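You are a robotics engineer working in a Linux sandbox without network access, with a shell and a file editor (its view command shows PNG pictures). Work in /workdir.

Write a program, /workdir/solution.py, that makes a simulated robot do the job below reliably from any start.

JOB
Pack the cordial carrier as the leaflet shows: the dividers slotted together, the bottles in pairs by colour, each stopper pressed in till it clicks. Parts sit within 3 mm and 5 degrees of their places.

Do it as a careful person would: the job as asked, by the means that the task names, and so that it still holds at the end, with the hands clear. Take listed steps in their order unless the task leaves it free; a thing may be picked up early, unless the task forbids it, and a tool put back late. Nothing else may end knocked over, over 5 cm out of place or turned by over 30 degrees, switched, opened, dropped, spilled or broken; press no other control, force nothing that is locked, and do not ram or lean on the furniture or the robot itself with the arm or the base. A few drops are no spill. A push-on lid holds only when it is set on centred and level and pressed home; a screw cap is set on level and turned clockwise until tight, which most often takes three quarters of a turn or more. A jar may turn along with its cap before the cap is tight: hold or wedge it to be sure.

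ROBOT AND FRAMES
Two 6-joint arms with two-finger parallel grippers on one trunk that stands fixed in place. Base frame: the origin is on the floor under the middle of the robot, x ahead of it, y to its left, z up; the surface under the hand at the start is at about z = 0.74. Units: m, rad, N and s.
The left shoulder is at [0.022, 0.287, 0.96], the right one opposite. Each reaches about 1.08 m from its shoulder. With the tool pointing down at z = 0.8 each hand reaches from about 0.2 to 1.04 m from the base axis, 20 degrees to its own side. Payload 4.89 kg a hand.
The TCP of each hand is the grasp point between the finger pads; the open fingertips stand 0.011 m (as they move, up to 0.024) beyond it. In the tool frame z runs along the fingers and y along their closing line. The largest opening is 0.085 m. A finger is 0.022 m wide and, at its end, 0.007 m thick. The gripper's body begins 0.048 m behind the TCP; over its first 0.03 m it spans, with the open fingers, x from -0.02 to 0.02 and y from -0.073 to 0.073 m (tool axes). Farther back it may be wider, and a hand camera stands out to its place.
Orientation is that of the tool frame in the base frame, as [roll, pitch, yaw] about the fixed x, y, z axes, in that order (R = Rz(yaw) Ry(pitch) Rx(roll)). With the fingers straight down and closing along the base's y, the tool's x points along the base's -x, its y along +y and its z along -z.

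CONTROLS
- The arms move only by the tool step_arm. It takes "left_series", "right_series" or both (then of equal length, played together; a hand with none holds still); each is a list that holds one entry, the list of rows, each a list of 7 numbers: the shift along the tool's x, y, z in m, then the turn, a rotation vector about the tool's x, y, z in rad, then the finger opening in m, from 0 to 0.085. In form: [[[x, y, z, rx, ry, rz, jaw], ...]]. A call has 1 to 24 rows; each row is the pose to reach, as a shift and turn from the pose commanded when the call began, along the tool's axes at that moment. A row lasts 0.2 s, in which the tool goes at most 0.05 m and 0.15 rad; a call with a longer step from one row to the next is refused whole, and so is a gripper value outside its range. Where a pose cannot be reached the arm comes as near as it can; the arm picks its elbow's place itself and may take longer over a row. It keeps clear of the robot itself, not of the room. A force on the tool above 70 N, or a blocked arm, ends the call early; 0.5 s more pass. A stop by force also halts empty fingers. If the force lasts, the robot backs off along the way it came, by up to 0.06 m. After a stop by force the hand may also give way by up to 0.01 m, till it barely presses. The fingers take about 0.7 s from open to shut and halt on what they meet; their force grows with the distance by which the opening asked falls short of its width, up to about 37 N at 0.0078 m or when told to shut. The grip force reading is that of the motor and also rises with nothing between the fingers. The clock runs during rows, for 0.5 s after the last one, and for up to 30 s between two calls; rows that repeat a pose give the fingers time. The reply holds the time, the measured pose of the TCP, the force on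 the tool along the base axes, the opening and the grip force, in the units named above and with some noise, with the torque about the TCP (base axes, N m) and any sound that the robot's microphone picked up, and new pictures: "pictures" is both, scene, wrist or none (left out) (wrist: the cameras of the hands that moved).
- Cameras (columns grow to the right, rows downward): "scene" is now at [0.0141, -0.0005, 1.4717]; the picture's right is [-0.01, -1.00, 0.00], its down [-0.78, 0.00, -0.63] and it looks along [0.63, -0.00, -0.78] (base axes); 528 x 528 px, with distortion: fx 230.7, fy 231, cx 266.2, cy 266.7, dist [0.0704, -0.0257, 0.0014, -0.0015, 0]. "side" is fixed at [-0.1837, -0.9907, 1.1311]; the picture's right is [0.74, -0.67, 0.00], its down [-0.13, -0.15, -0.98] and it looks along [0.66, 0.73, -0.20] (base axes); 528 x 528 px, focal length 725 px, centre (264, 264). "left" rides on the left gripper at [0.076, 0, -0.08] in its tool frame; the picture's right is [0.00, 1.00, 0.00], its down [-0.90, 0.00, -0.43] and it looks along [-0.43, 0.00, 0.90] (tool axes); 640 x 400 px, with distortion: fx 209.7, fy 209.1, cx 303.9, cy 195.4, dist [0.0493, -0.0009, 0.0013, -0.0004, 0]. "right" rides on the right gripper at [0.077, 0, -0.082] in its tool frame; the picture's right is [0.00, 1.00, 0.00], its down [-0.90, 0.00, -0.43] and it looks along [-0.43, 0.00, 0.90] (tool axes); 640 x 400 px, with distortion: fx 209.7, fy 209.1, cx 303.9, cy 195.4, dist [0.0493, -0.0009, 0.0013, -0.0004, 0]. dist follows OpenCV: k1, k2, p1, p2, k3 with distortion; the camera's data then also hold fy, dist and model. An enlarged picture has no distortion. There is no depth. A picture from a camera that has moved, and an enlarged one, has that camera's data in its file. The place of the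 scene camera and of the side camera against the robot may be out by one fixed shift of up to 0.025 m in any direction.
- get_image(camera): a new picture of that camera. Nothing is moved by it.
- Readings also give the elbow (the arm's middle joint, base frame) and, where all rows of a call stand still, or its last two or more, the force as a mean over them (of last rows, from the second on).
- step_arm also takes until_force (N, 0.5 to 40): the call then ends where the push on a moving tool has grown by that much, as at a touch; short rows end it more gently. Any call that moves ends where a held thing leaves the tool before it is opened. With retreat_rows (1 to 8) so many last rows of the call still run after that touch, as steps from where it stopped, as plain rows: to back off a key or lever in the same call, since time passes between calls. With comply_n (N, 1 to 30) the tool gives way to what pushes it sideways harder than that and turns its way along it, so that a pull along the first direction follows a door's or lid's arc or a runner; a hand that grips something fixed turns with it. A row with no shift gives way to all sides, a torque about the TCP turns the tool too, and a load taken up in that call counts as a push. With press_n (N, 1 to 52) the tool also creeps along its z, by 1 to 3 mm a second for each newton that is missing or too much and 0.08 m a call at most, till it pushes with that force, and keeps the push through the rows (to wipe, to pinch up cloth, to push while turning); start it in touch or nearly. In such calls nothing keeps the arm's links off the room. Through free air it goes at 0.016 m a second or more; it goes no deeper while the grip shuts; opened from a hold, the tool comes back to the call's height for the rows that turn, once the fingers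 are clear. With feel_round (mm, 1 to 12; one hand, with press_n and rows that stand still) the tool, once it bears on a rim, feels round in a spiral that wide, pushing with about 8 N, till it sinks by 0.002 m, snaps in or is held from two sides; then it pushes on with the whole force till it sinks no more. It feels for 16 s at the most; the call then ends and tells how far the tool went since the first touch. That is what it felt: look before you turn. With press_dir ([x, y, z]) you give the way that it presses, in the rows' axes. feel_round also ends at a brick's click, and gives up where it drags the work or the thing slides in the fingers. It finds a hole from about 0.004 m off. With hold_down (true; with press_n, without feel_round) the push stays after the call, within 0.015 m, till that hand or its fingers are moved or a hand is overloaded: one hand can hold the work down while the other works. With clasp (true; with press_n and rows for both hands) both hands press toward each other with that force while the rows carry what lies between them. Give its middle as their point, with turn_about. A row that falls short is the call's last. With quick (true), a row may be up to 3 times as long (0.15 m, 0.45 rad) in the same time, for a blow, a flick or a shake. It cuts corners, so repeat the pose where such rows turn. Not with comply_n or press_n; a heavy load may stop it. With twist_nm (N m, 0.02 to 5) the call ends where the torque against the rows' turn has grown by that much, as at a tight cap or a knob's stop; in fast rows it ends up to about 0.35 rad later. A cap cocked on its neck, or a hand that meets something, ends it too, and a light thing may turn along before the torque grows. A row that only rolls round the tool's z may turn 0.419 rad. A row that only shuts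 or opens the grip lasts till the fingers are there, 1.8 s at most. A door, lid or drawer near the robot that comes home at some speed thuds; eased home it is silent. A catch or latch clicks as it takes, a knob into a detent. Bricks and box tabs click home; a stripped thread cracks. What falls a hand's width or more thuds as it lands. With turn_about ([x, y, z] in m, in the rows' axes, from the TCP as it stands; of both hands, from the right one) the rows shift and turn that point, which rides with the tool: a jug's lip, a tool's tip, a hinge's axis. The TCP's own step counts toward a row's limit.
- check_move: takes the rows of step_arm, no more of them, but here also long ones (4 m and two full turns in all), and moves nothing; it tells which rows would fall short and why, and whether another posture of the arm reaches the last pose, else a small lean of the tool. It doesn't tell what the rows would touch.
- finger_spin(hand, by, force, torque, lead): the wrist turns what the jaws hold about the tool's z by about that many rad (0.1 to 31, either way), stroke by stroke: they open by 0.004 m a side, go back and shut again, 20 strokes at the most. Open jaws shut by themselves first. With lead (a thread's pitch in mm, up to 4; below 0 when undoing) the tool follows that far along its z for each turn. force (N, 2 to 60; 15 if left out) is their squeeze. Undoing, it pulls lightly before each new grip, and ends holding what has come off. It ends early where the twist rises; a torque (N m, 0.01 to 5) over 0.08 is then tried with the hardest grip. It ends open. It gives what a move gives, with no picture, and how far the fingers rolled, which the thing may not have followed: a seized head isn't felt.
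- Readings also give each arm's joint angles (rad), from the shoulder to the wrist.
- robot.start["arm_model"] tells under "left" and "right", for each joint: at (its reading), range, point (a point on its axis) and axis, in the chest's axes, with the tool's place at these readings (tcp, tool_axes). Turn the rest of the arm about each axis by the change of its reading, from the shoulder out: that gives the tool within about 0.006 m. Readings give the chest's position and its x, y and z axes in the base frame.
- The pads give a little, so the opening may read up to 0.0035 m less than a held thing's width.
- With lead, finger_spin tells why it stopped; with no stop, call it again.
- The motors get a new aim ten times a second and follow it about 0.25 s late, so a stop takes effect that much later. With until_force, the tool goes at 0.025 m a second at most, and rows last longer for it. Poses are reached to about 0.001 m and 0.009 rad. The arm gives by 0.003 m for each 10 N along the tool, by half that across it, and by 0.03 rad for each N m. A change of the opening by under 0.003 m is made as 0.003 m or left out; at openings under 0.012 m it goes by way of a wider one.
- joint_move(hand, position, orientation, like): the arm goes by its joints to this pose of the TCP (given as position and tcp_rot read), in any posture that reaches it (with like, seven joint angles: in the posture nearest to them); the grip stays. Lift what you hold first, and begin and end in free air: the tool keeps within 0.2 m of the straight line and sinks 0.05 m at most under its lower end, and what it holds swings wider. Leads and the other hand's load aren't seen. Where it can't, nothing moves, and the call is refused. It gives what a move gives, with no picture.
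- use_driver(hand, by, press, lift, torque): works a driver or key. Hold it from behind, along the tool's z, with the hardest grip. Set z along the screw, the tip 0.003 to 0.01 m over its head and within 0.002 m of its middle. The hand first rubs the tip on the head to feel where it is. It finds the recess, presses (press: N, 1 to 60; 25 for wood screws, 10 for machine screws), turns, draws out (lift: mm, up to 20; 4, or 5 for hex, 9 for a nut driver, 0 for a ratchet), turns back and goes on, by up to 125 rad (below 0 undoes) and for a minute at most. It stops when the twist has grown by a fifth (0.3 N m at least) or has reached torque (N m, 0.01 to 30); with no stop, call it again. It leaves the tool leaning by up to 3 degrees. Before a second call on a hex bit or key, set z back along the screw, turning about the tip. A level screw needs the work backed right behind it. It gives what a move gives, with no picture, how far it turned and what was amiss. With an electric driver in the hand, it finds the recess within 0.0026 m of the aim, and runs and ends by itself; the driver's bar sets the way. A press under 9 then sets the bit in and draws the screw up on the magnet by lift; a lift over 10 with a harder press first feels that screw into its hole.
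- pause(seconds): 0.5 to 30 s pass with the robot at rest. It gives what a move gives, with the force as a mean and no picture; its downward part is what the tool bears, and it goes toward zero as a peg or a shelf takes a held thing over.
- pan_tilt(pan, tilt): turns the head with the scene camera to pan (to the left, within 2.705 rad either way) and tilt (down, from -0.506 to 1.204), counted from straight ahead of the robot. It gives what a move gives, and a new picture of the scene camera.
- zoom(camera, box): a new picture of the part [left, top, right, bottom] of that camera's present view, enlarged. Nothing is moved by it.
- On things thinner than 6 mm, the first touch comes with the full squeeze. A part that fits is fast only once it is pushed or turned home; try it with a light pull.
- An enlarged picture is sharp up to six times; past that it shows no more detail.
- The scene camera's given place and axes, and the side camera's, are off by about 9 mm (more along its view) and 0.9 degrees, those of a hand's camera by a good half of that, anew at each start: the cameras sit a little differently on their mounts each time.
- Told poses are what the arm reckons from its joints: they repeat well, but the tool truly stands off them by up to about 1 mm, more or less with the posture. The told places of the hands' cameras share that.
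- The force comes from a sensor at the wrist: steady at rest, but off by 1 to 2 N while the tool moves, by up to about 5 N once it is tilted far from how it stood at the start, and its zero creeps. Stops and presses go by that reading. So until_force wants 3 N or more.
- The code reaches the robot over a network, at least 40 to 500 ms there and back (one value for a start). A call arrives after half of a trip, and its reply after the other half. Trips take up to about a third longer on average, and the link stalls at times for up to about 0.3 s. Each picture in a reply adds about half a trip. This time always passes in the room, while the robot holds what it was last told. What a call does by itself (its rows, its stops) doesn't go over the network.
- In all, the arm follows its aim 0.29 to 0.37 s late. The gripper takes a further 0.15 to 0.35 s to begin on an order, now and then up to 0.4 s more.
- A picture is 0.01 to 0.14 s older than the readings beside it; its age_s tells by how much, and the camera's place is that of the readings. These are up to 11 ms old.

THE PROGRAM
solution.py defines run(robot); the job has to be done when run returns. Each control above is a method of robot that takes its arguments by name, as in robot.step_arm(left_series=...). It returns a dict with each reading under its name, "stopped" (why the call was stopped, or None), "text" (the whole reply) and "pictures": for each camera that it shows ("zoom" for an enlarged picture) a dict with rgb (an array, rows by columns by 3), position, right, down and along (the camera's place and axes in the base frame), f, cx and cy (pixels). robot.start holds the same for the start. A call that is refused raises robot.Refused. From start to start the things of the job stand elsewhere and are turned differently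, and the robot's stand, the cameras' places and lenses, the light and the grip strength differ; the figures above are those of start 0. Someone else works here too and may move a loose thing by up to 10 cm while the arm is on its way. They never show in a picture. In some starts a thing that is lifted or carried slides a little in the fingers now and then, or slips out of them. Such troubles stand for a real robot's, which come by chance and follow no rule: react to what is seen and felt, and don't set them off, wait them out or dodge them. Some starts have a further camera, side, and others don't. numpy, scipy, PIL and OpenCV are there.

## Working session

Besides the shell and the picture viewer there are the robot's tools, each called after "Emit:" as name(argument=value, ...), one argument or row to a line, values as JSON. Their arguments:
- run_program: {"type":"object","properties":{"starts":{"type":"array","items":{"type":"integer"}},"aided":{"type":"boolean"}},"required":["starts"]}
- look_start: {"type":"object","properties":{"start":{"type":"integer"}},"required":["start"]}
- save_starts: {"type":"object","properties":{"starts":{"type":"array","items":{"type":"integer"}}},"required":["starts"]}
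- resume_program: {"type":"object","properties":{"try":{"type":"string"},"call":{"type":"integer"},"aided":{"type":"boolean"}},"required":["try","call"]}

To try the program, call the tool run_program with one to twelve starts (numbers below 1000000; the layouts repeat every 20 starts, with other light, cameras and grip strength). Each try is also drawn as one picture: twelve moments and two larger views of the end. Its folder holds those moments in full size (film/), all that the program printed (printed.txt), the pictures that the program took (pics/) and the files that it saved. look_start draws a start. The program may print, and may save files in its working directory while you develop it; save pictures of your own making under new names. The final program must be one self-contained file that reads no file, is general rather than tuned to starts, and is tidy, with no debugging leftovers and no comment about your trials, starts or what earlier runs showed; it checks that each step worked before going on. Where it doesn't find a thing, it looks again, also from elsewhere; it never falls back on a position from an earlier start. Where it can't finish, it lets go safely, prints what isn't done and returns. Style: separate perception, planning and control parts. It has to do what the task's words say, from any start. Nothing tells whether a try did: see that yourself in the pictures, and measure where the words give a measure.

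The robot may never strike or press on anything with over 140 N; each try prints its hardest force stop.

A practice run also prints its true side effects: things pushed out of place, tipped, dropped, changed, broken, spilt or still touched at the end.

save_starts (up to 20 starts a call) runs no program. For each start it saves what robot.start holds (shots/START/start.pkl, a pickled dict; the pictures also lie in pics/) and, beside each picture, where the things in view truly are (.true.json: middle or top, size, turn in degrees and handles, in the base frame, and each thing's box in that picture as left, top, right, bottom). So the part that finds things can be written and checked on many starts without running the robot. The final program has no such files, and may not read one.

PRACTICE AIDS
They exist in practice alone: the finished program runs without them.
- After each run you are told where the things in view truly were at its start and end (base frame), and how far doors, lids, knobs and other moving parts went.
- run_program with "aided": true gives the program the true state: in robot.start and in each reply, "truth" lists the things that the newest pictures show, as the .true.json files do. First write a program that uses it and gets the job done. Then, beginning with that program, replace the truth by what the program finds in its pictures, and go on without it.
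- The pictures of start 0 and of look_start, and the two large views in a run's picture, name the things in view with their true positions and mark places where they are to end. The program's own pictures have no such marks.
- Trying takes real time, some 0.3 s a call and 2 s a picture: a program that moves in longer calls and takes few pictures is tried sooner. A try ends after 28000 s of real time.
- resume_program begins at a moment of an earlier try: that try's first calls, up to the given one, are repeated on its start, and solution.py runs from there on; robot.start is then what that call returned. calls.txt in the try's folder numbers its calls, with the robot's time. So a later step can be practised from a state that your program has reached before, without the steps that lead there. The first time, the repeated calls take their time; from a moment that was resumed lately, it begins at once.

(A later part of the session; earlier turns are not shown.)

View /workdir/pics/m_scene.png

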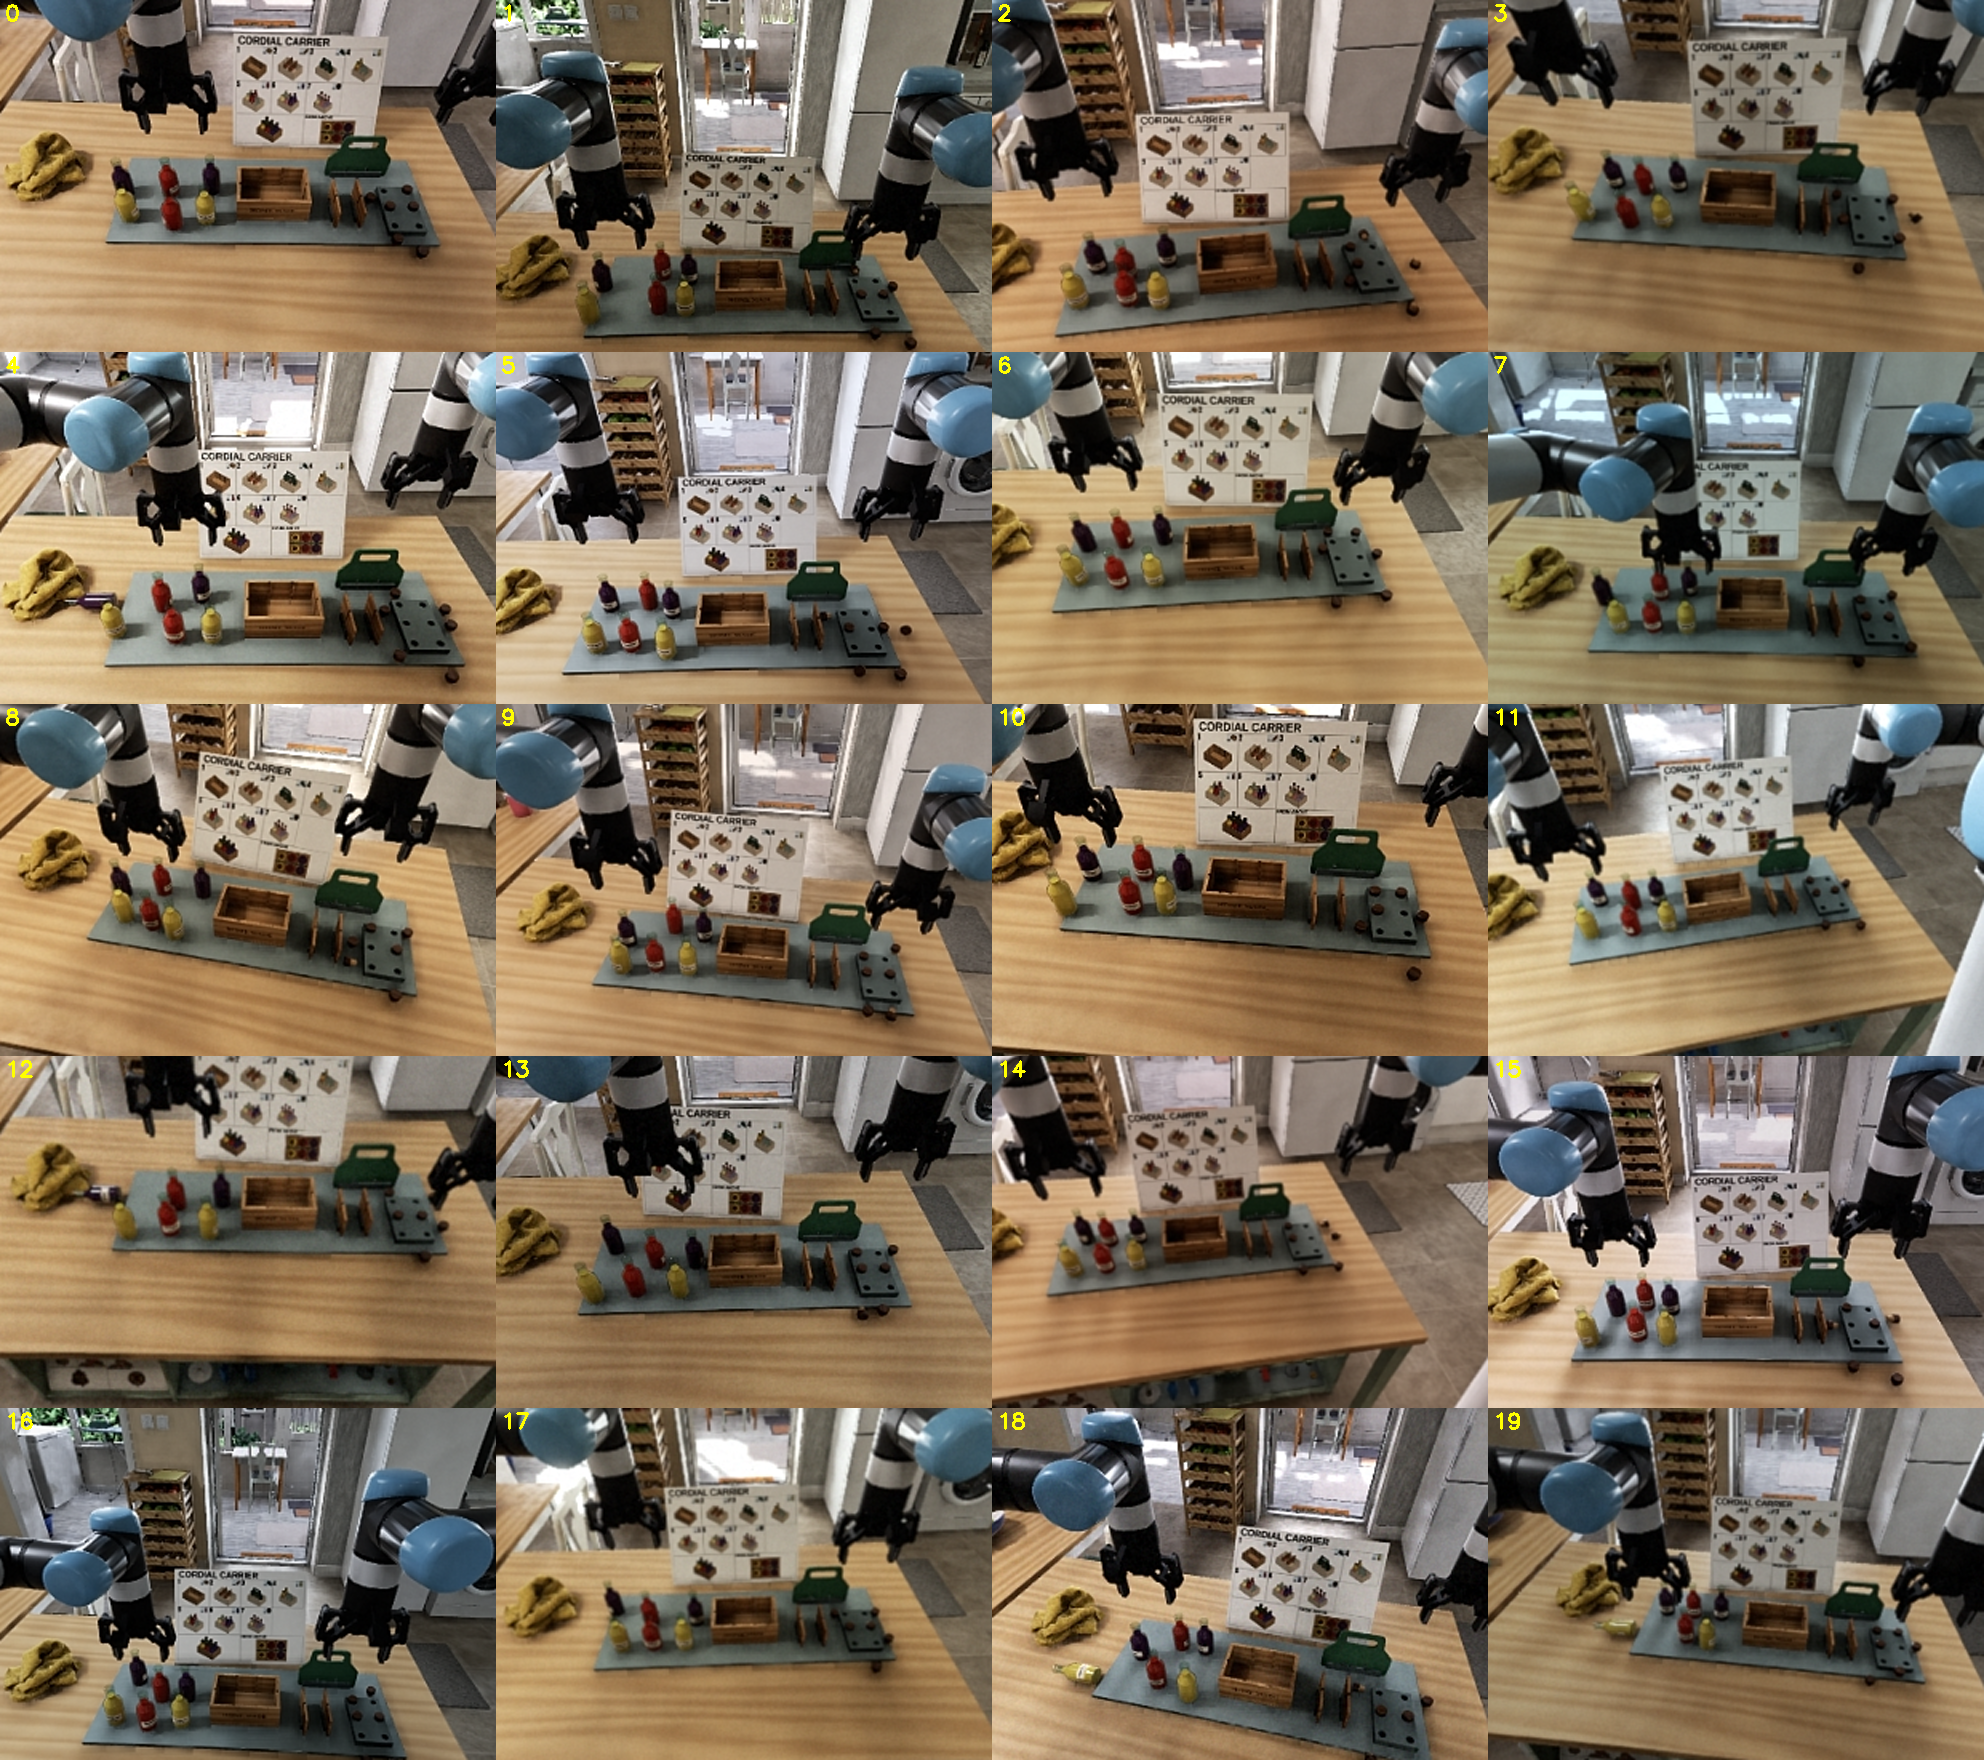

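```bash
cd /workdir; cat > tt.py <<'E'
import json,pickle,glob,sys,numpy as np
def things(s):
    T={}
    for c in ['scene','left','right','side']:
        try: t=json.load(open(f'shots/{s}/pics/000_{c}.true.json'))['things']
        except: continue
        for x in t: T[(x['name'],tuple(x['centre']))]=x
    return list(T.values())
if __name__=='__main__':
  for s in range(20):
    T=things(s)
    h=[x for x in T if x['name']=='handle divider'][0]
    a=np.radians(h['yaw']+90); R=np.array([[np.cos(a),-np.sin(a)],[np.sin(a),np.cos(a)]])
    o=np.array(h['centre'][:2])-R@[0.105,-0.235]
    f=lambda x:(R.T@(np.array(x['centre'][:2])-o)*1000).round().astype(int).tolist()
    print(s,'o',o.round(3),'yaw',h['yaw']+90,'z',h['foot_top_z'][0], set(x['name'] for x in T if 'bottle' not in x['name'][-6:] and 'cork' not in x['name'] and 'divider' not in x['name']))
    print('   C',' '.join(f"{f(x)}z{x['centre'][2]*1000-740:.0f}"+(f"t{x['tilt']}" if x['tilt'] else '') for x in T if 'cork' in x['name']).replace(', ',','))
    print('   B',' '.join(f"{x['name'][0]}{f(x)}"+(f"t{x['tilt']}y{x['yaw']:.0f}z{x['centre'][2]}" if x['tilt'] else '') for x in T if 'gift' in x['name']).replace(', ',','))
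E
python3 tt.py
cat > solution.py <<'E'
import numpy as np
def run(robot):
    r=robot.zoom(camera='scene',box=[250,145,360,230])
    print(r['text'])
    r=robot.zoom(camera='scene',box=[250,205,390,300])
    r=robot.zoom(camera='side',box=[315,170,515,360])
    r=robot.zoom(camera='side',box=[190,260,380,400])
    r=robot.zoom(camera='side',box=[320,250,470,430])
    r=robot.zoom(camera='side',box=[100,220,250,350])
    r=robot.zoom(camera='left',box=[135,155,275,255])
    r=robot.zoom(camera='right',box=[260,80,430,280])
    print({k:(v if k!='rgb' else v.shape) for k,v in r['pictures']['zoom'].items()})
E
```

```text
0 o [ 0.67  -0.045] yaw 0.0 z 0.751 {'bottle carrier'}
   C [-157,-345]z14 [-129,-291]z25 [-30,-354]z29 [-30,-296]z29 [28,-354]z29 [3,-255]z25
   B e[-55,355] e[-60,165] r[-80,243] r[29,265] s[23,380] s[39,157]
1 o [ 0.82  -0.045] yaw 0.0 z 0.751 set()
   C [-174,-372]z14 [-144,-299]z14 [-30,-354]z29 [-30,-296]z29 [6,-393]z25 [78,-313]z23t90
   B e[-79,396] e[-60,165] r[-55,233] r[72,241] s[30,393] s[50,165]
2 o [ 0.72  -0.045] yaw 0.0 z 0.751 {'bottle carrier'}
   C [-157,-382]z14t180 [-79,-260]z25 [-24,-448]z14t180 [-30,-296]z29 [77,-351]z23t90 [28,-296]z29
   B e[-49,363] e[-75,179] r[-60,250] r[15,260] s[50,335] s[50,165]
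3 o [0.62  0.055] yaw 0.0 z 0.751 {'cordial carrier board'}
   C [-88,-383]z25 [-170,-283]z14 [-6,-443]z12t90 [-40,-259]z25 [34,-390]z25 [40,-251]z25
   B e[-61,383] e[-67,184] r[-76,266] r[34,251] s[50,335] s[50,165]
4 o [ 0.62  -0.095] yaw 0.0 z 0.751 {'bottle carrier'}
   C [-165,-352]z14 [-122,-252]z25 [-37,-396]z25 [7,-254]z25 [22,-409]z14 [66,-297]z25
   B e[-42,392] e[-60,165] r[-60,250] r[34,293] s[47,475]t90y-180z0.763 s[63,200]
5 o [0.72  0.005] yaw 0.0 z 0.751 {'bottle carrier'}
   C [-160,-385]z14 [-143,-301]z11t67 [-26,-385]z25 [-30,-296]z29 [-18,-453]z11t67 [24,-249]z23t90
   B e[-60,335] e[-83,161] r[-60,250] r[86,233] s[80,338] s[50,165]
6 o [0.67  0.005] yaw 0.0 z 0.751 {'bottle carrier'}
   C [-145,-388]z14 [-158,-266]z14 [-22,-399]z25 [5,-264]z25 [58,-365]z25 [66,-291]z25
   B e[-43,353] e[-60,165] r[-60,250] r[74,256] s[67,352] s[79,152]
7 o [ 0.67  -0.045] yaw 0.0 z 0.751 {'bottle carrier'}
   C [-119,-380]z25 [-155,-251]z14 [-30,-354]z29 [-30,-296]z29 [52,-387]z25 [28,-296]z29
   B e[-60,335] e[-60,165] r[-60,250] r[50,250] s[29,399] s[65,172]
8 o [0.62  0.105] yaw 0.0 z 0.751 {'bottle carrier'}
   C [-147,-347]z14 [-79,-248]z23t90 [-30,-354]z29 [-23,-252]z25 [33,-385]z25 [28,-296]z29
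   B e[-48,328] e[-77,188] r[-60,250] r[63,265] s[32,368] s[75,156]
9 o [0.77  0.055] yaw 0.0 z 0.751 {'bottle carrier'}
   C [-140,-343]z15t107 [-141,-287]z14 [-30,-354]z29 [-30,-296]z29 [74,-389]z25 [28,-296]z29
   B e[-76,336] e[-60,165] r[-60,250] r[90,238] s[20,352] s[64,147]
10 o [0.72  0.055] yaw 0.0 z 0.751 {'bottle carrier'}
   C [-184,-353]z14 [-80,-256]z25 [-37,-391]z25 [-30,-296]z29 [28,-354]z29 [28,-296]z29
   B e[-76,399] e[-51,176] r[-60,250] r[50,250] s[35,376] s[28,150]
11 o [ 0.77  -0.095] yaw 0.0 z 0.751 {'bottle carrier'}
   C [-165,-378]z14 [-145,-284]z14 [-30,-354]z29 [-30,-296]z29 [9,-409]z14 [28,-296]z29
   B e[-41,348] e[-59,142] r[-55,238] r[46,236] s[79,331] s[50,165]
12 o [ 0.77  -0.045] yaw 0.0 z 0.751 {'bottle carrier'}
   C [-61,-398]z25 [-151,-338]z14 [-30,-354]z29 [-30,-296]z29 [57,-409]z14 [59,-293]z25
   B e[-85,366] e[-80,169] r[-73,265] r[18,258] s[51,473]t90y1z0.763 s[30,143]
13 o [0.67  0.005] yaw 0.0 z 0.751 {'bottle carrier'}
   C [-148,-322]z14 [-150,-274]z12t90 [-30,-354]z29 [-30,-296]z29 [39,-395]z25 [28,-296]z29
   B e[-85,367] e[-76,163] r[-70,268] r[22,230] s[78,349] s[18,129]
14 o [0.82  0.005] yaw 0.0 z 0.751 {'bottle carrier'}
   C [-149,-403]z14 [-150,-298]z14 [-15,-446]z12t90 [-30,-296]z29 [48,-426]z11t67 [28,-296]z29
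   B e[-60,335] e[-60,165] r[-60,250] r[50,250] s[68,318] s[50,165]
15 o [0.77  0.005] yaw 0.0 z 0.751 {'bottle carrier'}
   C [-187,-364]z14 [-154,-274]z14 [-30,-354]z29 [-27,-249]z23t90 [11,-420]z12t90 [28,-296]z29
   B e[-77,366] e[-71,175] r[-60,250] r[50,250] s[27,324] s[30,180]
16 o [0.72  0.005] yaw 0.0 z 0.751 {'bottle carrier'}
   C [-160,-355]z14 [-155,-295]z14 [-30,-354]z29 [-30,-296]z29 [72,-357]z25 [28,-296]z29
   B e[-60,335] e[-60,165] r[-75,249] r[22,236] s[85,318] s[26,165]
17 o [0.72  0.005] yaw 0.0 z 0.751 {'bottle carrier'}
   C [-74,-391]z25 [-163,-334]z14 [-30,-354]z29 [-30,-296]z29 [32,-384]z25 [31,-265]z25
   B e[-60,335] e[-60,165] r[-60,250] r[33,270] s[83,382] s[28,139]
18 o [0.62  0.105] yaw 0.0 z 0.751 {'bottle carrier'}
   C [-148,-410]z14 [-145,-273]z11t68 [-30,-354]z29 [-30,-296]z29 [38,-409]z14 [37,-249]z23t90
   B e[-79,466]t90y0z0.763 e[-81,163] r[-60,250] r[80,237] s[20,331] s[78,167]
19 o [0.82  0.005] yaw 0.0 z 0.751 set()
   C [-121,-329]z25 [-151,-254]z14 [-21,-395]z25 [-30,-296]z29 [28,-354]z29 [28,-296]z29
   B e[-45,468]t90y-179z0.763 e[-76,187] r[-60,250] r[50,250] s[50,335] s[50,165]
```

Emit:
run_program(
  starts=[0],
  aided=true,
)

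```text
start 0: the program ran to its end; ended at 2 s after 8 calls; force stops 0; side effects: none; picture: runs/002_start0/film.png
truly, at the start (base frame, m): short divider middle [0.64, -0.2, 0.782], turned 0.0 degrees; short divider middle [0.64, -0.26, 0.782], turned 0.0 degrees; handle divider middle [0.775, -0.28, 0.818], turned -90.0 degrees; elderflower gift bottle middle [0.615, 0.31, 0.81], turned 12.0 degrees; elderflower gift bottle middle [0.61, 0.12, 0.81], turned -90.0 degrees; rosehip gift bottle middle [0.59, 0.198, 0.81], turned 168.0 degrees; rosehip gift bottle middle [0.699, 0.22, 0.81], turned -19.0 degrees; sloe gift bottle middle [0.693, 0.335, 0.81], turned 82.0 degrees; sloe gift bottle middle [0.709, 0.112, 0.81], turned 87.0 degrees; cork stopper middle [0.513, -0.39, 0.754], turned 98.0 degrees; cork stopper middle [0.541, -0.336, 0.765], turned -96.0 degrees; cork stopper middle [0.64, -0.399, 0.769], turned -90.0 degrees; cork stopper middle [0.64, -0.341, 0.769], turned -90.0 degrees; cork stopper middle [0.698, -0.399, 0.769], turned -90.0 degrees; cork stopper middle [0.673, -0.3, 0.765], turned 100.0 degrees; bottle carrier middle [0.67, -0.045, 0.786], turned -90.0 degrees
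truly, at the end (base frame, m): short divider middle [0.64, -0.2, 0.782], turned 0.0 degrees; short divider middle [0.64, -0.26, 0.782], turned 0.0 degrees; handle divider middle [0.775, -0.28, 0.818], turned -90.0 degrees; elderflower gift bottle middle [0.615, 0.31, 0.81], turned 12.0 degrees; elderflower gift bottle middle [0.61, 0.12, 0.81], turned -90.0 degrees; rosehip gift bottle middle [0.59, 0.198, 0.81], turned 168.0 degrees; rosehip gift bottle middle [0.699, 0.22, 0.81], turned -19.0 degrees; sloe gift bottle middle [0.693, 0.335, 0.81], turned 82.0 degrees; sloe gift bottle middle [0.709, 0.112, 0.81], turned 87.0 degrees; cork stopper middle [0.513, -0.39, 0.754], turned 98.0 degrees; cork stopper middle [0.541, -0.336, 0.765], turned -96.0 degrees; cork stopper middle [0.64, -0.399, 0.769], turned -90.0 degrees; cork stopper middle [0.64, -0.341, 0.769], turned -90.0 degrees; cork stopper middle [0.698, -0.399, 0.769], turned -90.0 degrees; cork stopper middle [0.673, -0.3, 0.765], turned 100.0 degrees; bottle carrier middle [0.67, -0.045, 0.786], turned -90.0 degrees
4.84 times; it has an f, cx and cy of its own
{'position': array([ 0.5056, -0.3714,  1.1577]), 'right': array([-0.003 ,  1.    , -0.0042]), 'down': array([0.9026, 0.0045, 0.4305]), 'along': array([ 0.4305, -0.0025, -0.9026]), 'f': 420.2, 'cx': 239.4, 'cy': 228.7, 'age_s': 0.097, 'rgb': (397, 640, 3)}
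```

```bash
cd /workdir; ls -R runs; cat runs/002_start0/printed.txt | head -50; cat runs/002_start0/calls.txt; cat runs/002_start0/pics/*zoom*.json | head -c 1500
```

```text
runs:
002_start0

runs/002_start0:
calls.txt
film
film.png
pics
printed.txt
solution.py

runs/002_start0/film:
00_0s.png
01_0s.png
02_0s.png
03_0s.png
04_0s.png
05_0s.png
06_2s.png
07_2s.png
08_2s.png
09_2s.png
10_2s.png
11_2s.png

runs/002_start0/pics:
000_left.json
000_left.png
000_right.json
000_right.png
000_scene.json
000_scene.png
000_side.json
000_side.png
001_zoom.json
001_zoom.png
002_zoom.json
002_zoom.png
003_zoom.json
003_zoom.png
004_zoom.json
004_zoom.png
005_zoom.json
005_zoom.png
006_zoom.json
006_zoom.png
007_zoom.json
007_zoom.png
008_zoom.json
008_zoom.png
4.84 times; it has an f, cx and cy of its own
{'position': array([ 0.5056, -0.3714,  1.1577]), 'right': array([-0.003 ,  1.    , -0.0042]), 'down': array([0.9026, 0.0045, 0.4305]), 'along': array([ 0.4305, -0.0025, -0.9026]), 'f': 420.2, 'cx': 239.4, 'cy': 228.7, 'age_s': 0.097, 'rgb': (397, 640, 3)}
1 0.1 s zoom
2 0.4 s zoom
3 0.6 s zoom
4 0.9 s zoom
5 1.1 s zoom
6 1.4 s zoom
7 1.7 s zoom
8 1.9 s zoom
{"position": [0.0141, -0.0005, 1.4717], "right": [-0.0046, -1.0, 0.0], "down": [-0.7754, 0.0036, -0.6315], "along": [0.6315, -0.0029, -0.7754], "f": 1116.6, "cx": 78.3, "cy": 641.5, "age_s": 0.123}{"position": [0.0141, -0.0005, 1.4717], "right": [-0.0046, -1.0, 0.0], "down": [-0.7754, 0.0036, -0.6315], "along": [0.6315, -0.0029, -0.7754], "f": 882.0, "cx": 61.8, "cy": 317.8, "age_s": 0.118}{"position": [-0.1837, -0.9907, 1.1311], "right": [0.7407, -0.6719, 0.0], "down": [-0.1327, -0.1463, -0.9803], "along": [0.6586, 0.7261, -0.1975], "f": 1914.9, "cx": -134.6, "cy": 261.4, "age_s": 0.102}{"position": [-0.1837, -0.9907, 1.1311],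 "right": [0.7407, -0.6719, 0.0], "down": [-0.1327, -0.1463, -0.9803], "along": [0.6586, 0.7261, -0.1975], "f": 2015.7, "cx": 205.6, "cy": 80.6, "age_s": 0.109}{"position": [-0.1837, -0.9907, 1.1311], "right": [0.7407, -0.6719, 0.0], "down": [-0.1327, -0.1463, -0.9803], "along": [0.6586, 0.7261, -0.1975], "f": 2127.6, "cx": -120.3, "cy": 41.1, "age_s": 0.104}{"position": [-0.1837, -0.9907, 1.1311], "right": [0.7407, -0.6719, 0.0], "down": [-0.1327, -0.1463, -0.9803], "along": [0.6586, 0.7261, -0.1975], "f": 2553.2, "cx": 577.3, "cy": 190.1, "age_s": 0.108}{"position": [0.4655, 0.1441, 1.1646], "right": [-0.0, 1.0, -0.0002], "down": [0.902, 0.0001, 0.4317], "along": [0.4317, -0.0001, -0.902], "f": 833.0, "cx": 702.4, "cy": 160.6, "age_s": 0.097}{"position": [0.5056, -0.3714, 1.1577], "right": [-0.003, 1.0, -0.0042], "down": [0.9026, 0.0045, 0.4305], "alo
```

View /workdir/runs/002_start0/pics/001_zoom.png

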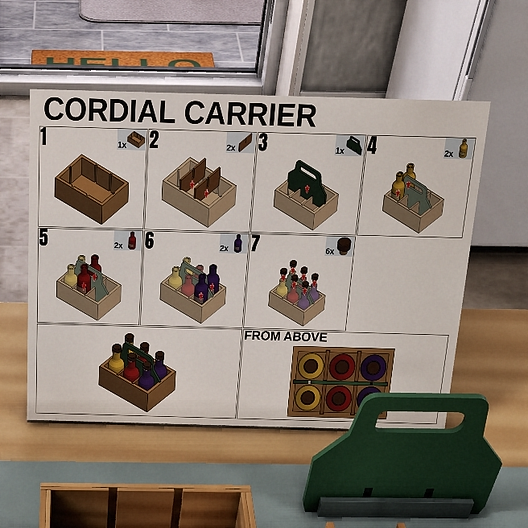

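View /workdir/runs/002_start0/pics/002_zoom.png

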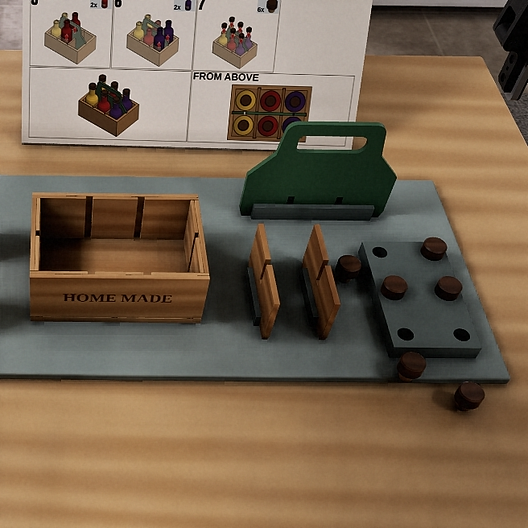

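View /workdir/runs/002_start0/pics/004_zoom.png

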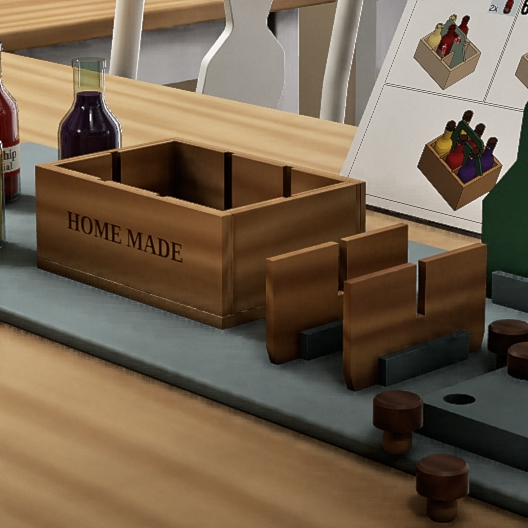

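View /workdir/runs/002_start0/pics/005_zoom.png

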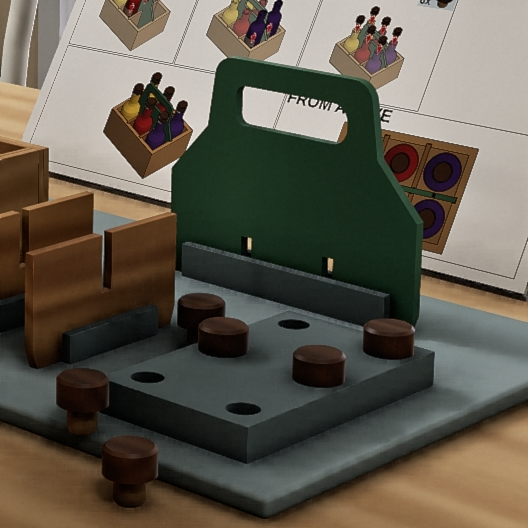

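View /workdir/runs/002_start0/pics/006_zoom.png

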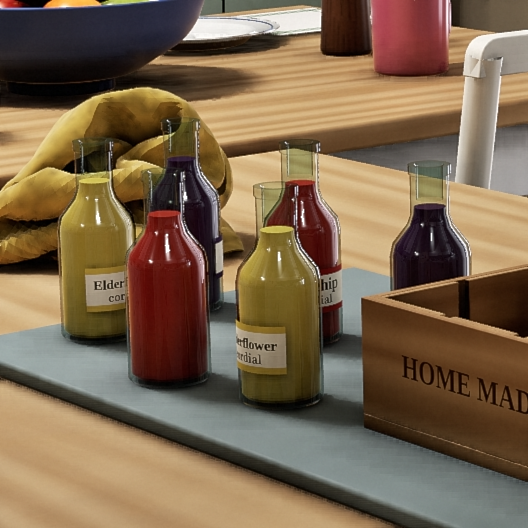

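View /workdir/runs/002_start0/pics/007_zoom.png

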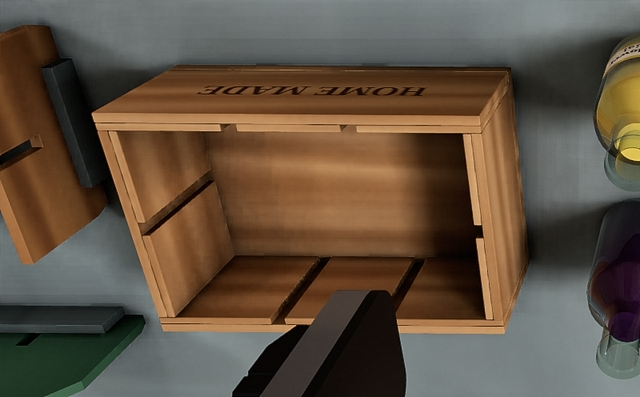

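View /workdir/runs/002_start0/film.png

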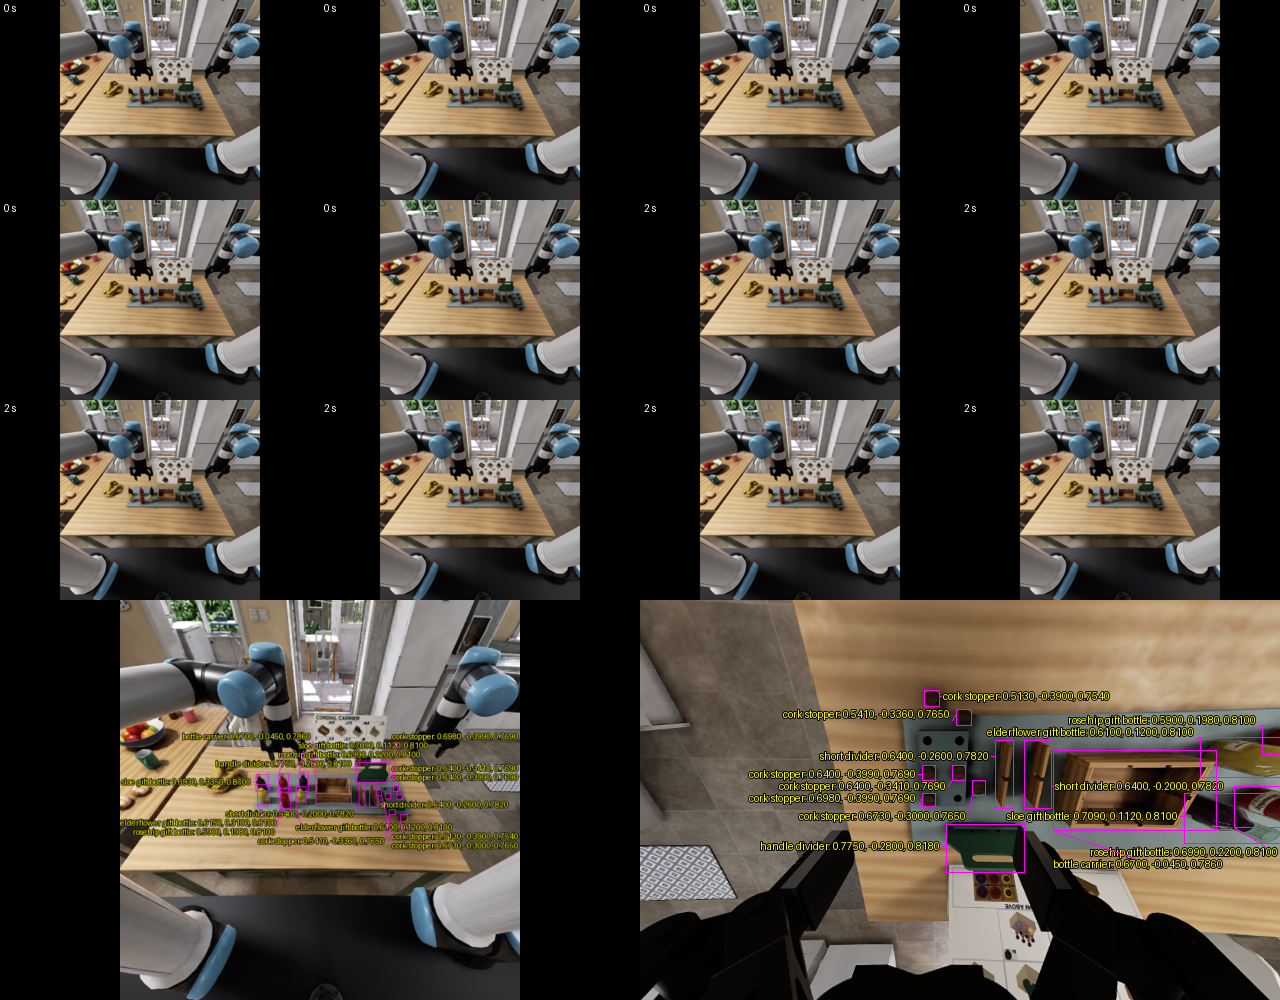

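```bash
mkdir -p /workdir/dev; cd /workdir; cat > dev/x_base.py <<'E'
import numpy as np, cv2, pickle, time
from scipy.spatial.transform import Rotation as Rot
DOWN=np.diag([-1.,1.,-1.])
def Rz(a): return Rot.from_euler('z',a).as_matrix()
def Ry(a): return Rot.from_euler('y',a).as_matrix()
def Rx(a): return Rot.from_euler('x',a).as_matrix()
def ori(yaw=0,pitch=0,roll=0): return Rz(np.radians(yaw))@DOWN@Ry(np.radians(pitch))@Rx(np.radians(roll))
class B:
    def __init__(s,robot):
        s.r=robot; s.last=robot.start; s.jaw={h:min(.085,robot.start[h+'_width']) for h in('left','right')}; s.log=[]
    def pose(s,h):
        return np.array(s.last[h+'_position']),Rot.from_euler('xyz',s.last[h+'_tcp_rot']).as_matrix()
    def move(s,h,p=None,R=None,jaw=None,step=.04,hold=1,**kw):
        p0,R0=s.pose(h)
        p=p0 if p is None else np.array(p,float); R=R0 if R is None else R
        if jaw is not None: s.jaw[h]=jaw
        while True:
            p0,R0=s.pose(h)
            d=R0.T@(p-p0); w=Rot.from_matrix(R0.T@R).as_rotvec()
            n=max(1,int(np.ceil(max(np.linalg.norm(d)/step,np.linalg.norm(w)/.14))))
            rows=[[*(d*i/n),*(w*i/n),s.jaw[h]] for i in range(1,n+1)]
            rows+= [rows[-1]]*hold
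            s.last=s.r.step_arm(**{h+'_series':[[[float(x) for x in r] for r in rows[:24]]]},pictures='none',**kw)
            if s.last['stopped'] or n<=24: return s.last
    def snap(s,h,box=None,tag=''):
        r=s.r.get_image(camera=h) if box is None else s.r.zoom(camera=h,box=box)
        p=dict(r['pictures'][h if box is None else 'zoom']); p['tag']=tag; p['hand']=h
        if h in('left','right'):
            p['tcp']=s.pose(h); p['width']=s.last[h+'_width']; p['q']=s.last[h+'_joint angles']
        s.log.append(p); return p
    def save(s): pickle.dump(s.log,open('log.pkl','wb'))
    def rep(s,h,t=''):
        l=s.last; print(t,l['time'],l[h+'_position'],l[h+'_tcp_rot'],'F',l[h+'_contact_force'],'T',l[h+'_ft_torque'],'w',l[h+'_width'],l[h+'_grip_force'],l['stopped'])
E
cat dev/x_base.py > solution.py; cat >> solution.py <<'E'
def run(robot):
    b=B(robot)
    t0=time.time()
    b.move('left',[.5,.35,1.1],ori())
    print(b.last['text']); print([k for k in b.last])
    h='right'
    def look(target,R,dist,box,tag):
        cam=np.array([.077,0,-.082]); al=np.array([-.55,0,.835])*0+np.array([-.25,0,.968])
        p=np.array(target)-R@(cam+al*dist)
        b.move(h,p,R,hold=3); b.rep(h,tag)
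        print('  want',p.round(4))
        b.snap(h,box,tag)
    c=[.67,-.045,.82]
    for yaw,pitch,roll in[(0,0,0),(60,0,0),(90,0,0),(-60,0,0),(0,20,0),(0,-20,0),(0,0,20),(0,0,-20)]:
        look(c,ori(yaw,pitch,roll),.24,[144,50,464,250],'car')
    look(c,ori(),.17,[164,60,444,235],'car')
    b.snap(h,[240,70,370,150],'cz'); b.snap(h,[240,150,370,230],'cz')
    b.move(h,[.66,-.2,1.0])
    look([.64,-.23,.8],ori(),.2,[214,90,394,210],'div')
    look([.64,-.37,.77],ori(),.2,[194,80,414,220],'rack')
    look([.64,-.23,.78],ori(90,-25),.22,[214,90,394,210],'div')
    b.snap(h,None,'full')
    b.save()
    print('real',time.time()-t0)
E
```

```text
(no output)
```

Emit:
run_program(
  starts=[0],
)

```text
start 0: the program ran to its end; ended at 41 s after 29 calls; force stops 0; side effects: none; picture: runs/003_start0/film.png
truly, at the start (base frame, m): short divider middle [0.64, -0.2, 0.782], turned 0.0 degrees; short divider middle [0.64, -0.26, 0.782], turned 0.0 degrees; handle divider middle [0.775, -0.28, 0.818], turned -90.0 degrees; elderflower gift bottle middle [0.615, 0.31, 0.81], turned 12.0 degrees; elderflower gift bottle middle [0.61, 0.12, 0.81], turned -90.0 degrees; rosehip gift bottle middle [0.59, 0.198, 0.81], turned 168.0 degrees; rosehip gift bottle middle [0.699, 0.22, 0.81], turned -19.0 degrees; sloe gift bottle middle [0.693, 0.335, 0.81], turned 82.0 degrees; sloe gift bottle middle [0.709, 0.112, 0.81], turned 87.0 degrees; cork stopper middle [0.513, -0.39, 0.754], turned 98.0 degrees; cork stopper middle [0.541, -0.336, 0.765], turned -96.0 degrees; cork stopper middle [0.64, -0.399, 0.769], turned -90.0 degrees; cork stopper middle [0.64, -0.341, 0.769], turned -90.0 degrees; cork stopper middle [0.698, -0.399, 0.769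], turned -90.0 degrees; cork stopper middle [0.673, -0.3, 0.765], turned 100.0 degrees; bottle carrier middle [0.67, -0.045, 0.786], turned -90.0 degrees
truly, at the end (base frame, m): short divider middle [0.64, -0.2, 0.782], turned 0.0 degrees; short divider middle [0.64, -0.26, 0.782], turned 0.0 degrees; handle divider middle [0.775, -0.28, 0.818], turned -90.0 degrees; elderflower gift bottle middle [0.615, 0.31, 0.81], turned 12.0 degrees; elderflower gift bottle middle [0.61, 0.12, 0.81], turned -90.0 degrees; rosehip gift bottle middle [0.59, 0.198, 0.81], turned 168.0 degrees; rosehip gift bottle middle [0.699, 0.22, 0.81], turned -19.0 degrees; sloe gift bottle middle [0.693, 0.335, 0.81], turned 82.0 degrees; sloe gift bottle middle [0.709, 0.112, 0.81], turned 87.0 degrees; cork stopper middle [0.513, -0.39, 0.754], turned 98.0 degrees; cork stopper middle [0.541, -0.336, 0.765], turned -96.0 degrees; cork stopper middle [0.64, -0.399, 0.769], turned -90.0 degrees; cork stopper middle [0.64, -0.341, 0.769], turned -90.0 degrees; cork stopper middle [0.698, -0.399, 0.769], turned -90.0 degrees; cork stopper middle [0.673, -0.3, 0.765], turned 100.0 degrees; cordial carrier board middle [0.69, -0.045, 0.755], turned -90.0 degrees
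574, -0.168]
right_elbow: [0.0811, -0.416, 1.3851]
left joints allow a turn about the tool's z of: [2.793, -3.142]
chest position: [0.0001, 0.0002, 0.96]
chest axes: [[1.0, 0.0001, 0.0], [-0.0001, 1.0, 0.0], [0.0, 0.0, 1.0]]
head pan, tilt: [-0.005, 0.887]
['stopped', 'text', 'time', 'left_position', 'left_tcp_rot', 'left_contact_force', 'left_ft_torque', 'left_width', 'left_grip_force', 'left_joint angles', 'left_elbow', 'right_position', 'right_tcp_rot', 'right_contact_force', 'right_ft_torque', 'right_width', 'right_grip_force', 'right_joint angles', 'right_elbow', "left joints allow a turn about the tool's z of", 'chest position', 'chest axes', 'head pan, tilt', 'pictures']
car 5.3 [0.6861, -0.0448, 0.9699] [-3.141, -0.004, -3.14] F [0.2, 0.5, 0.1] T [-0.08, 0.03, -0.02] w 0.0851 0.0 None
  want [ 0.687  -0.045   0.9703]
car 8.5 [0.6786, -0.0308, 0.9706] [-3.14, 0.002, -2.098] F [0.4, 0.2, 0.1] T [-0.02, 0.06, -0.02] w 0.0851 0.0 None
  want [ 0.6785 -0.0303  0.9703]
car 10.9 [0.6699, -0.0279, 0.9707] [-3.14, 0.003, -1.569] F [0.3, 0.3, 0.0] T [-0.04, 0.04, -0.02] w 0.0851 0.0 None
  want [ 0.67   -0.028   0.9703]
car 16.4 [0.6792, -0.0591, 0.97] [3.141, 0.0, 2.098] F [-0.1, 0.2, 0.3] T [-0.05, 0.0, -0.02] w 0.0851 0.0 None
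  want [ 0.6785 -0.0597  0.9703]
car 19.6 [0.7372, -0.0458, 0.9555] [-3.136, -0.347, 3.14] F [-0.2, 0.3, -0.3] T [-0.05, -0.02, -0.02] w 0.0851 0.1 None
  want [ 0.7374 -0.045   0.9554]
car 22.2 [0.6345, -0.0444, 0.9673] [3.14, 0.344, 3.14] F [0.2, -0.2, -0.3] T [0.02, 0.02, 0.02] w 0.0851 0.0 None
  want [ 0.6346 -0.045   0.9671]
car 24.6 [0.6873, 0.0065, 0.9614] [-2.791, 0.005, 3.141] F [1.4, 0.2, -0.9] T [-0.05, 0.15, -0.05] w 0.0851 0.0 None
  want [0.687  0.0064 0.9613]
car 27.2 [0.6867, -0.0963, 0.9611] [2.792, 0.0, -3.138] F [-0.7, -0.1, 1.3] T [-0.07, -0.05, -0.06] w 0.0851 0.1 None
  want [ 0.687  -0.0964  0.9613]
car 29.4 [0.7042, -0.0451, 0.9026] [-3.14, 0.0, 3.136] F [0.4, -0.1, 0.5] T [0.01, 0.04, -0.01] w 0.0851 0.1 None
  want [ 0.7045 -0.045   0.9026]
div 34.1 [0.6668, -0.2302, 0.912] [3.142, -0.005, -3.138] F [0.2, 0.9, 0.2] T [-0.12, 0.02, 0.0] w 0.0851 0.0 None
  want [ 0.667  -0.23    0.9116]
rack 36.6 [0.6663, -0.3703, 0.8814] [3.138, 0.005, 3.136] F [0.7, 0.9, 0.2] T [-0.12, 0.11, -0.02] w 0.0851 0.0 None
  want [ 0.667  -0.37    0.8816]
div 40.6 [0.6399, -0.2653, 0.9079] [3.138, 0.436, -1.574] F [-0.9, -0.1, 1.4] T [-0.09, -0.08, -0.1] w 0.0851 0.0 None
  want [ 0.64   -0.2654  0.908 ]
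real 23.776252031326294
```

```bash
cd /workdir; d=$(ls -d runs/* | tail -1); ls $d $d/pics; cat $d/printed.txt
```

```text
runs/003_start0:
calls.txt
film
film.png
log.pkl
pics
printed.txt
solution.py

runs/003_start0/pics:
000_left.json
000_left.png
000_right.json
000_right.png
000_scene.json
000_scene.png
000_side.json
000_side.png
004_zoom.json
004_zoom.png
006_zoom.json
006_zoom.png
009_zoom.json
009_zoom.png
012_zoom.json
012_zoom.png
014_zoom.json
014_zoom.png
017_zoom.json
017_zoom.png
019_zoom.json
019_zoom.png
022_zoom.json
022_zoom.png
024_zoom.json
024_zoom.png
025_zoom.json
025_zoom.png
026_zoom.json
026_zoom.png
030_zoom.json
030_zoom.png
032_zoom.json
032_zoom.png
035_zoom.json
035_zoom.png
036_right.json
036_right.png
time: 2.1
left_position: [0.4996, 0.35, 1.0999]
left_tcp_rot: [-3.14, 0.0, -3.141]
left_contact_force: [0.5, -0.5, 0.1]
left_ft_torque: [0.08, 0.07, 0.0]
left_width: 0.0851
left_grip_force: 0.0
left_joint angles: [-0.15, -0.155, 0.0, 1.822, 1.667, 1.569, -0.15]
left_elbow: [-0.004, 0.4029, 1.3799]
right_position: [0.5817, -0.372, 1.0763]
right_tcp_rot: [-3.138, 0.0, -3.14]
right_contact_force: [0.3, -0.1, 0.1]
right_ft_torque: [0.01, 0.05, -0.01]
right_width: 0.0851
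right_grip_force: 0.1
right_joint angles: [-0.166, 0.047, 0.0, 1.693, 1.74, 1.574, -0.168]
right_elbow: [0.0811, -0.416, 1.3851]
left joints allow a turn about the tool's z of: [2.793, -3.142]
chest position: [0.0001, 0.0002, 0.96]
chest axes: [[1.0, 0.0001, 0.0], [-0.0001, 1.0, 0.0], [0.0, 0.0, 1.0]]
head pan, tilt: [-0.005, 0.887]
['stopped', 'text', 'time', 'left_position', 'left_tcp_rot', 'left_contact_force', 'left_ft_torque', 'left_width', 'left_grip_force', 'left_joint angles', 'left_elbow', 'right_position', 'right_tcp_rot', 'right_contact_force', 'right_ft_torque', 'right_width', 'right_grip_force', 'right_joint angles', 'right_elbow', "left joints allow a turn about the tool's z of", 'chest position', 'chest axes', 'head pan, tilt', 'pictures']
car 5.3 [0.6861, -0.0448, 0.9699] [-3.141, -0.004, -3.14] F [0.2, 0.5, 0.1] T [-0.08, 0.03, -0.02] w 0.0851 0.0 None
  want [ 0.687  -0.045   0.9703]
car 8.5 [0.6786, -0.0308, 0.9706] [-3.14, 0.002, -2.098] F [0.4, 0.2, 0.1] T [-0.02, 0.06, -0.02] w 0.0851 0.0 None
  want [ 0.6785 -0.0303  0.9703]
car 10.9 [0.6699, -0.0279, 0.9707] [-3.14, 0.003, -1.569] F [0.3, 0.3, 0.0] T [-0.04, 0.04, -0.02] w 0.0851 0.0 None
  want [ 0.67   -0.028   0.9703]
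car 16.4 [0.6792, -0.0591, 0.97] [3.141, 0.0, 2.098] F [-0.1, 0.2, 0.3] T [-0.05, 0.0, -0.02] w 0.0851 0.0 None
  want [ 0.6785 -0.0597  0.9703]
car 19.6 [0.7372, -0.0458, 0.9555] [-3.136, -0.347, 3.14] F [-0.2, 0.3, -0.3] T [-0.05, -0.02, -0.02] w 0.0851 0.1 None
  want [ 0.7374 -0.045   0.9554]
car 22.2 [0.6345, -0.0444, 0.9673] [3.14, 0.344, 3.14] F [0.2, -0.2, -0.3] T [0.02, 0.02, 0.02] w 0.0851 0.0 None
  want [ 0.6346 -0.045   0.9671]
car 24.6 [0.6873, 0.0065, 0.9614] [-2.791, 0.005, 3.141] F [1.4, 0.2, -0.9] T [-0.05, 0.15, -0.05] w 0.0851 0.0 None
  want [0.687  0.0064 0.9613]
car 27.2 [0.6867, -0.0963, 0.9611] [2.792, 0.0, -3.138] F [-0.7, -0.1, 1.3] T [-0.07, -0.05, -0.06] w 0.0851 0.1 None
  want [ 0.687  -0.0964  0.9613]
car 29.4 [0.7042, -0.0451, 0.9026] [-3.14, 0.0, 3.136] F [0.4, -0.1, 0.5] T [0.01, 0.04, -0.01] w 0.0851 0.1 None
  want [ 0.7045 -0.045   0.9026]
div 34.1 [0.6668, -0.2302, 0.912] [3.142, -0.005, -3.138] F [0.2, 0.9, 0.2] T [-0.12, 0.02, 0.0] w 0.0851 0.0 None
  want [ 0.667  -0.23    0.9116]
rack 36.6 [0.6663, -0.3703, 0.8814] [3.138, 0.005, 3.136] F [0.7, 0.9, 0.2] T [-0.12, 0.11, -0.02] w 0.0851 0.0 None
  want [ 0.667  -0.37    0.8816]
div 40.6 [0.6399, -0.2653, 0.9079] [3.138, 0.436, -1.574] F [-0.9, -0.1, 1.4] T [-0.09, -0.08, -0.1] w 0.0851 0.0 None
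  want [ 0.64   -0.2654  0.908 ]
real 23.776252031326294
```

```bash
cd /workdir; cat > dev/mont.py <<'E'
import sys,cv2,numpy as np
def mont(ims,cols,out,w=640):
    ims=[cv2.resize(i,(w,int(i.shape[0]*w/i.shape[1])),interpolation=cv2.INTER_AREA) for i in ims]
    h=max(i.shape[0] for i in ims)
    ims=[np.pad(i,((0,h-i.shape[0]),(0,0),(0,0))) for i in ims]
    while len(ims)%cols: ims.append(ims[0]*0)
    cv2.imwrite(out,np.vstack([np.hstack(ims[i:i+cols]) for i in range(0,len(ims),cols)]))
if __name__=='__main__':
    out,cols,w=sys.argv[1],int(sys.argv[2]),int(sys.argv[3])
    ims=[]
    for f in sys.argv[4:]:
        im=cv2.imread(f); cv2.putText(im,f.split('/')[-1][:-4],(4,16),0,.55,(0,255,255),1); ims.append(im)
    mont(ims,cols,out,w)
E
P=runs/003_start0/pics; python3 dev/mont.py pics/a.png 2 640 $P/024_zoom.png $P/025_zoom.png $P/026_zoom.png $P/030_zoom.png $P/032_zoom.png $P/035_zoom.png $P/036_right.png $P/006_zoom.png
```

```text
(no output)
```

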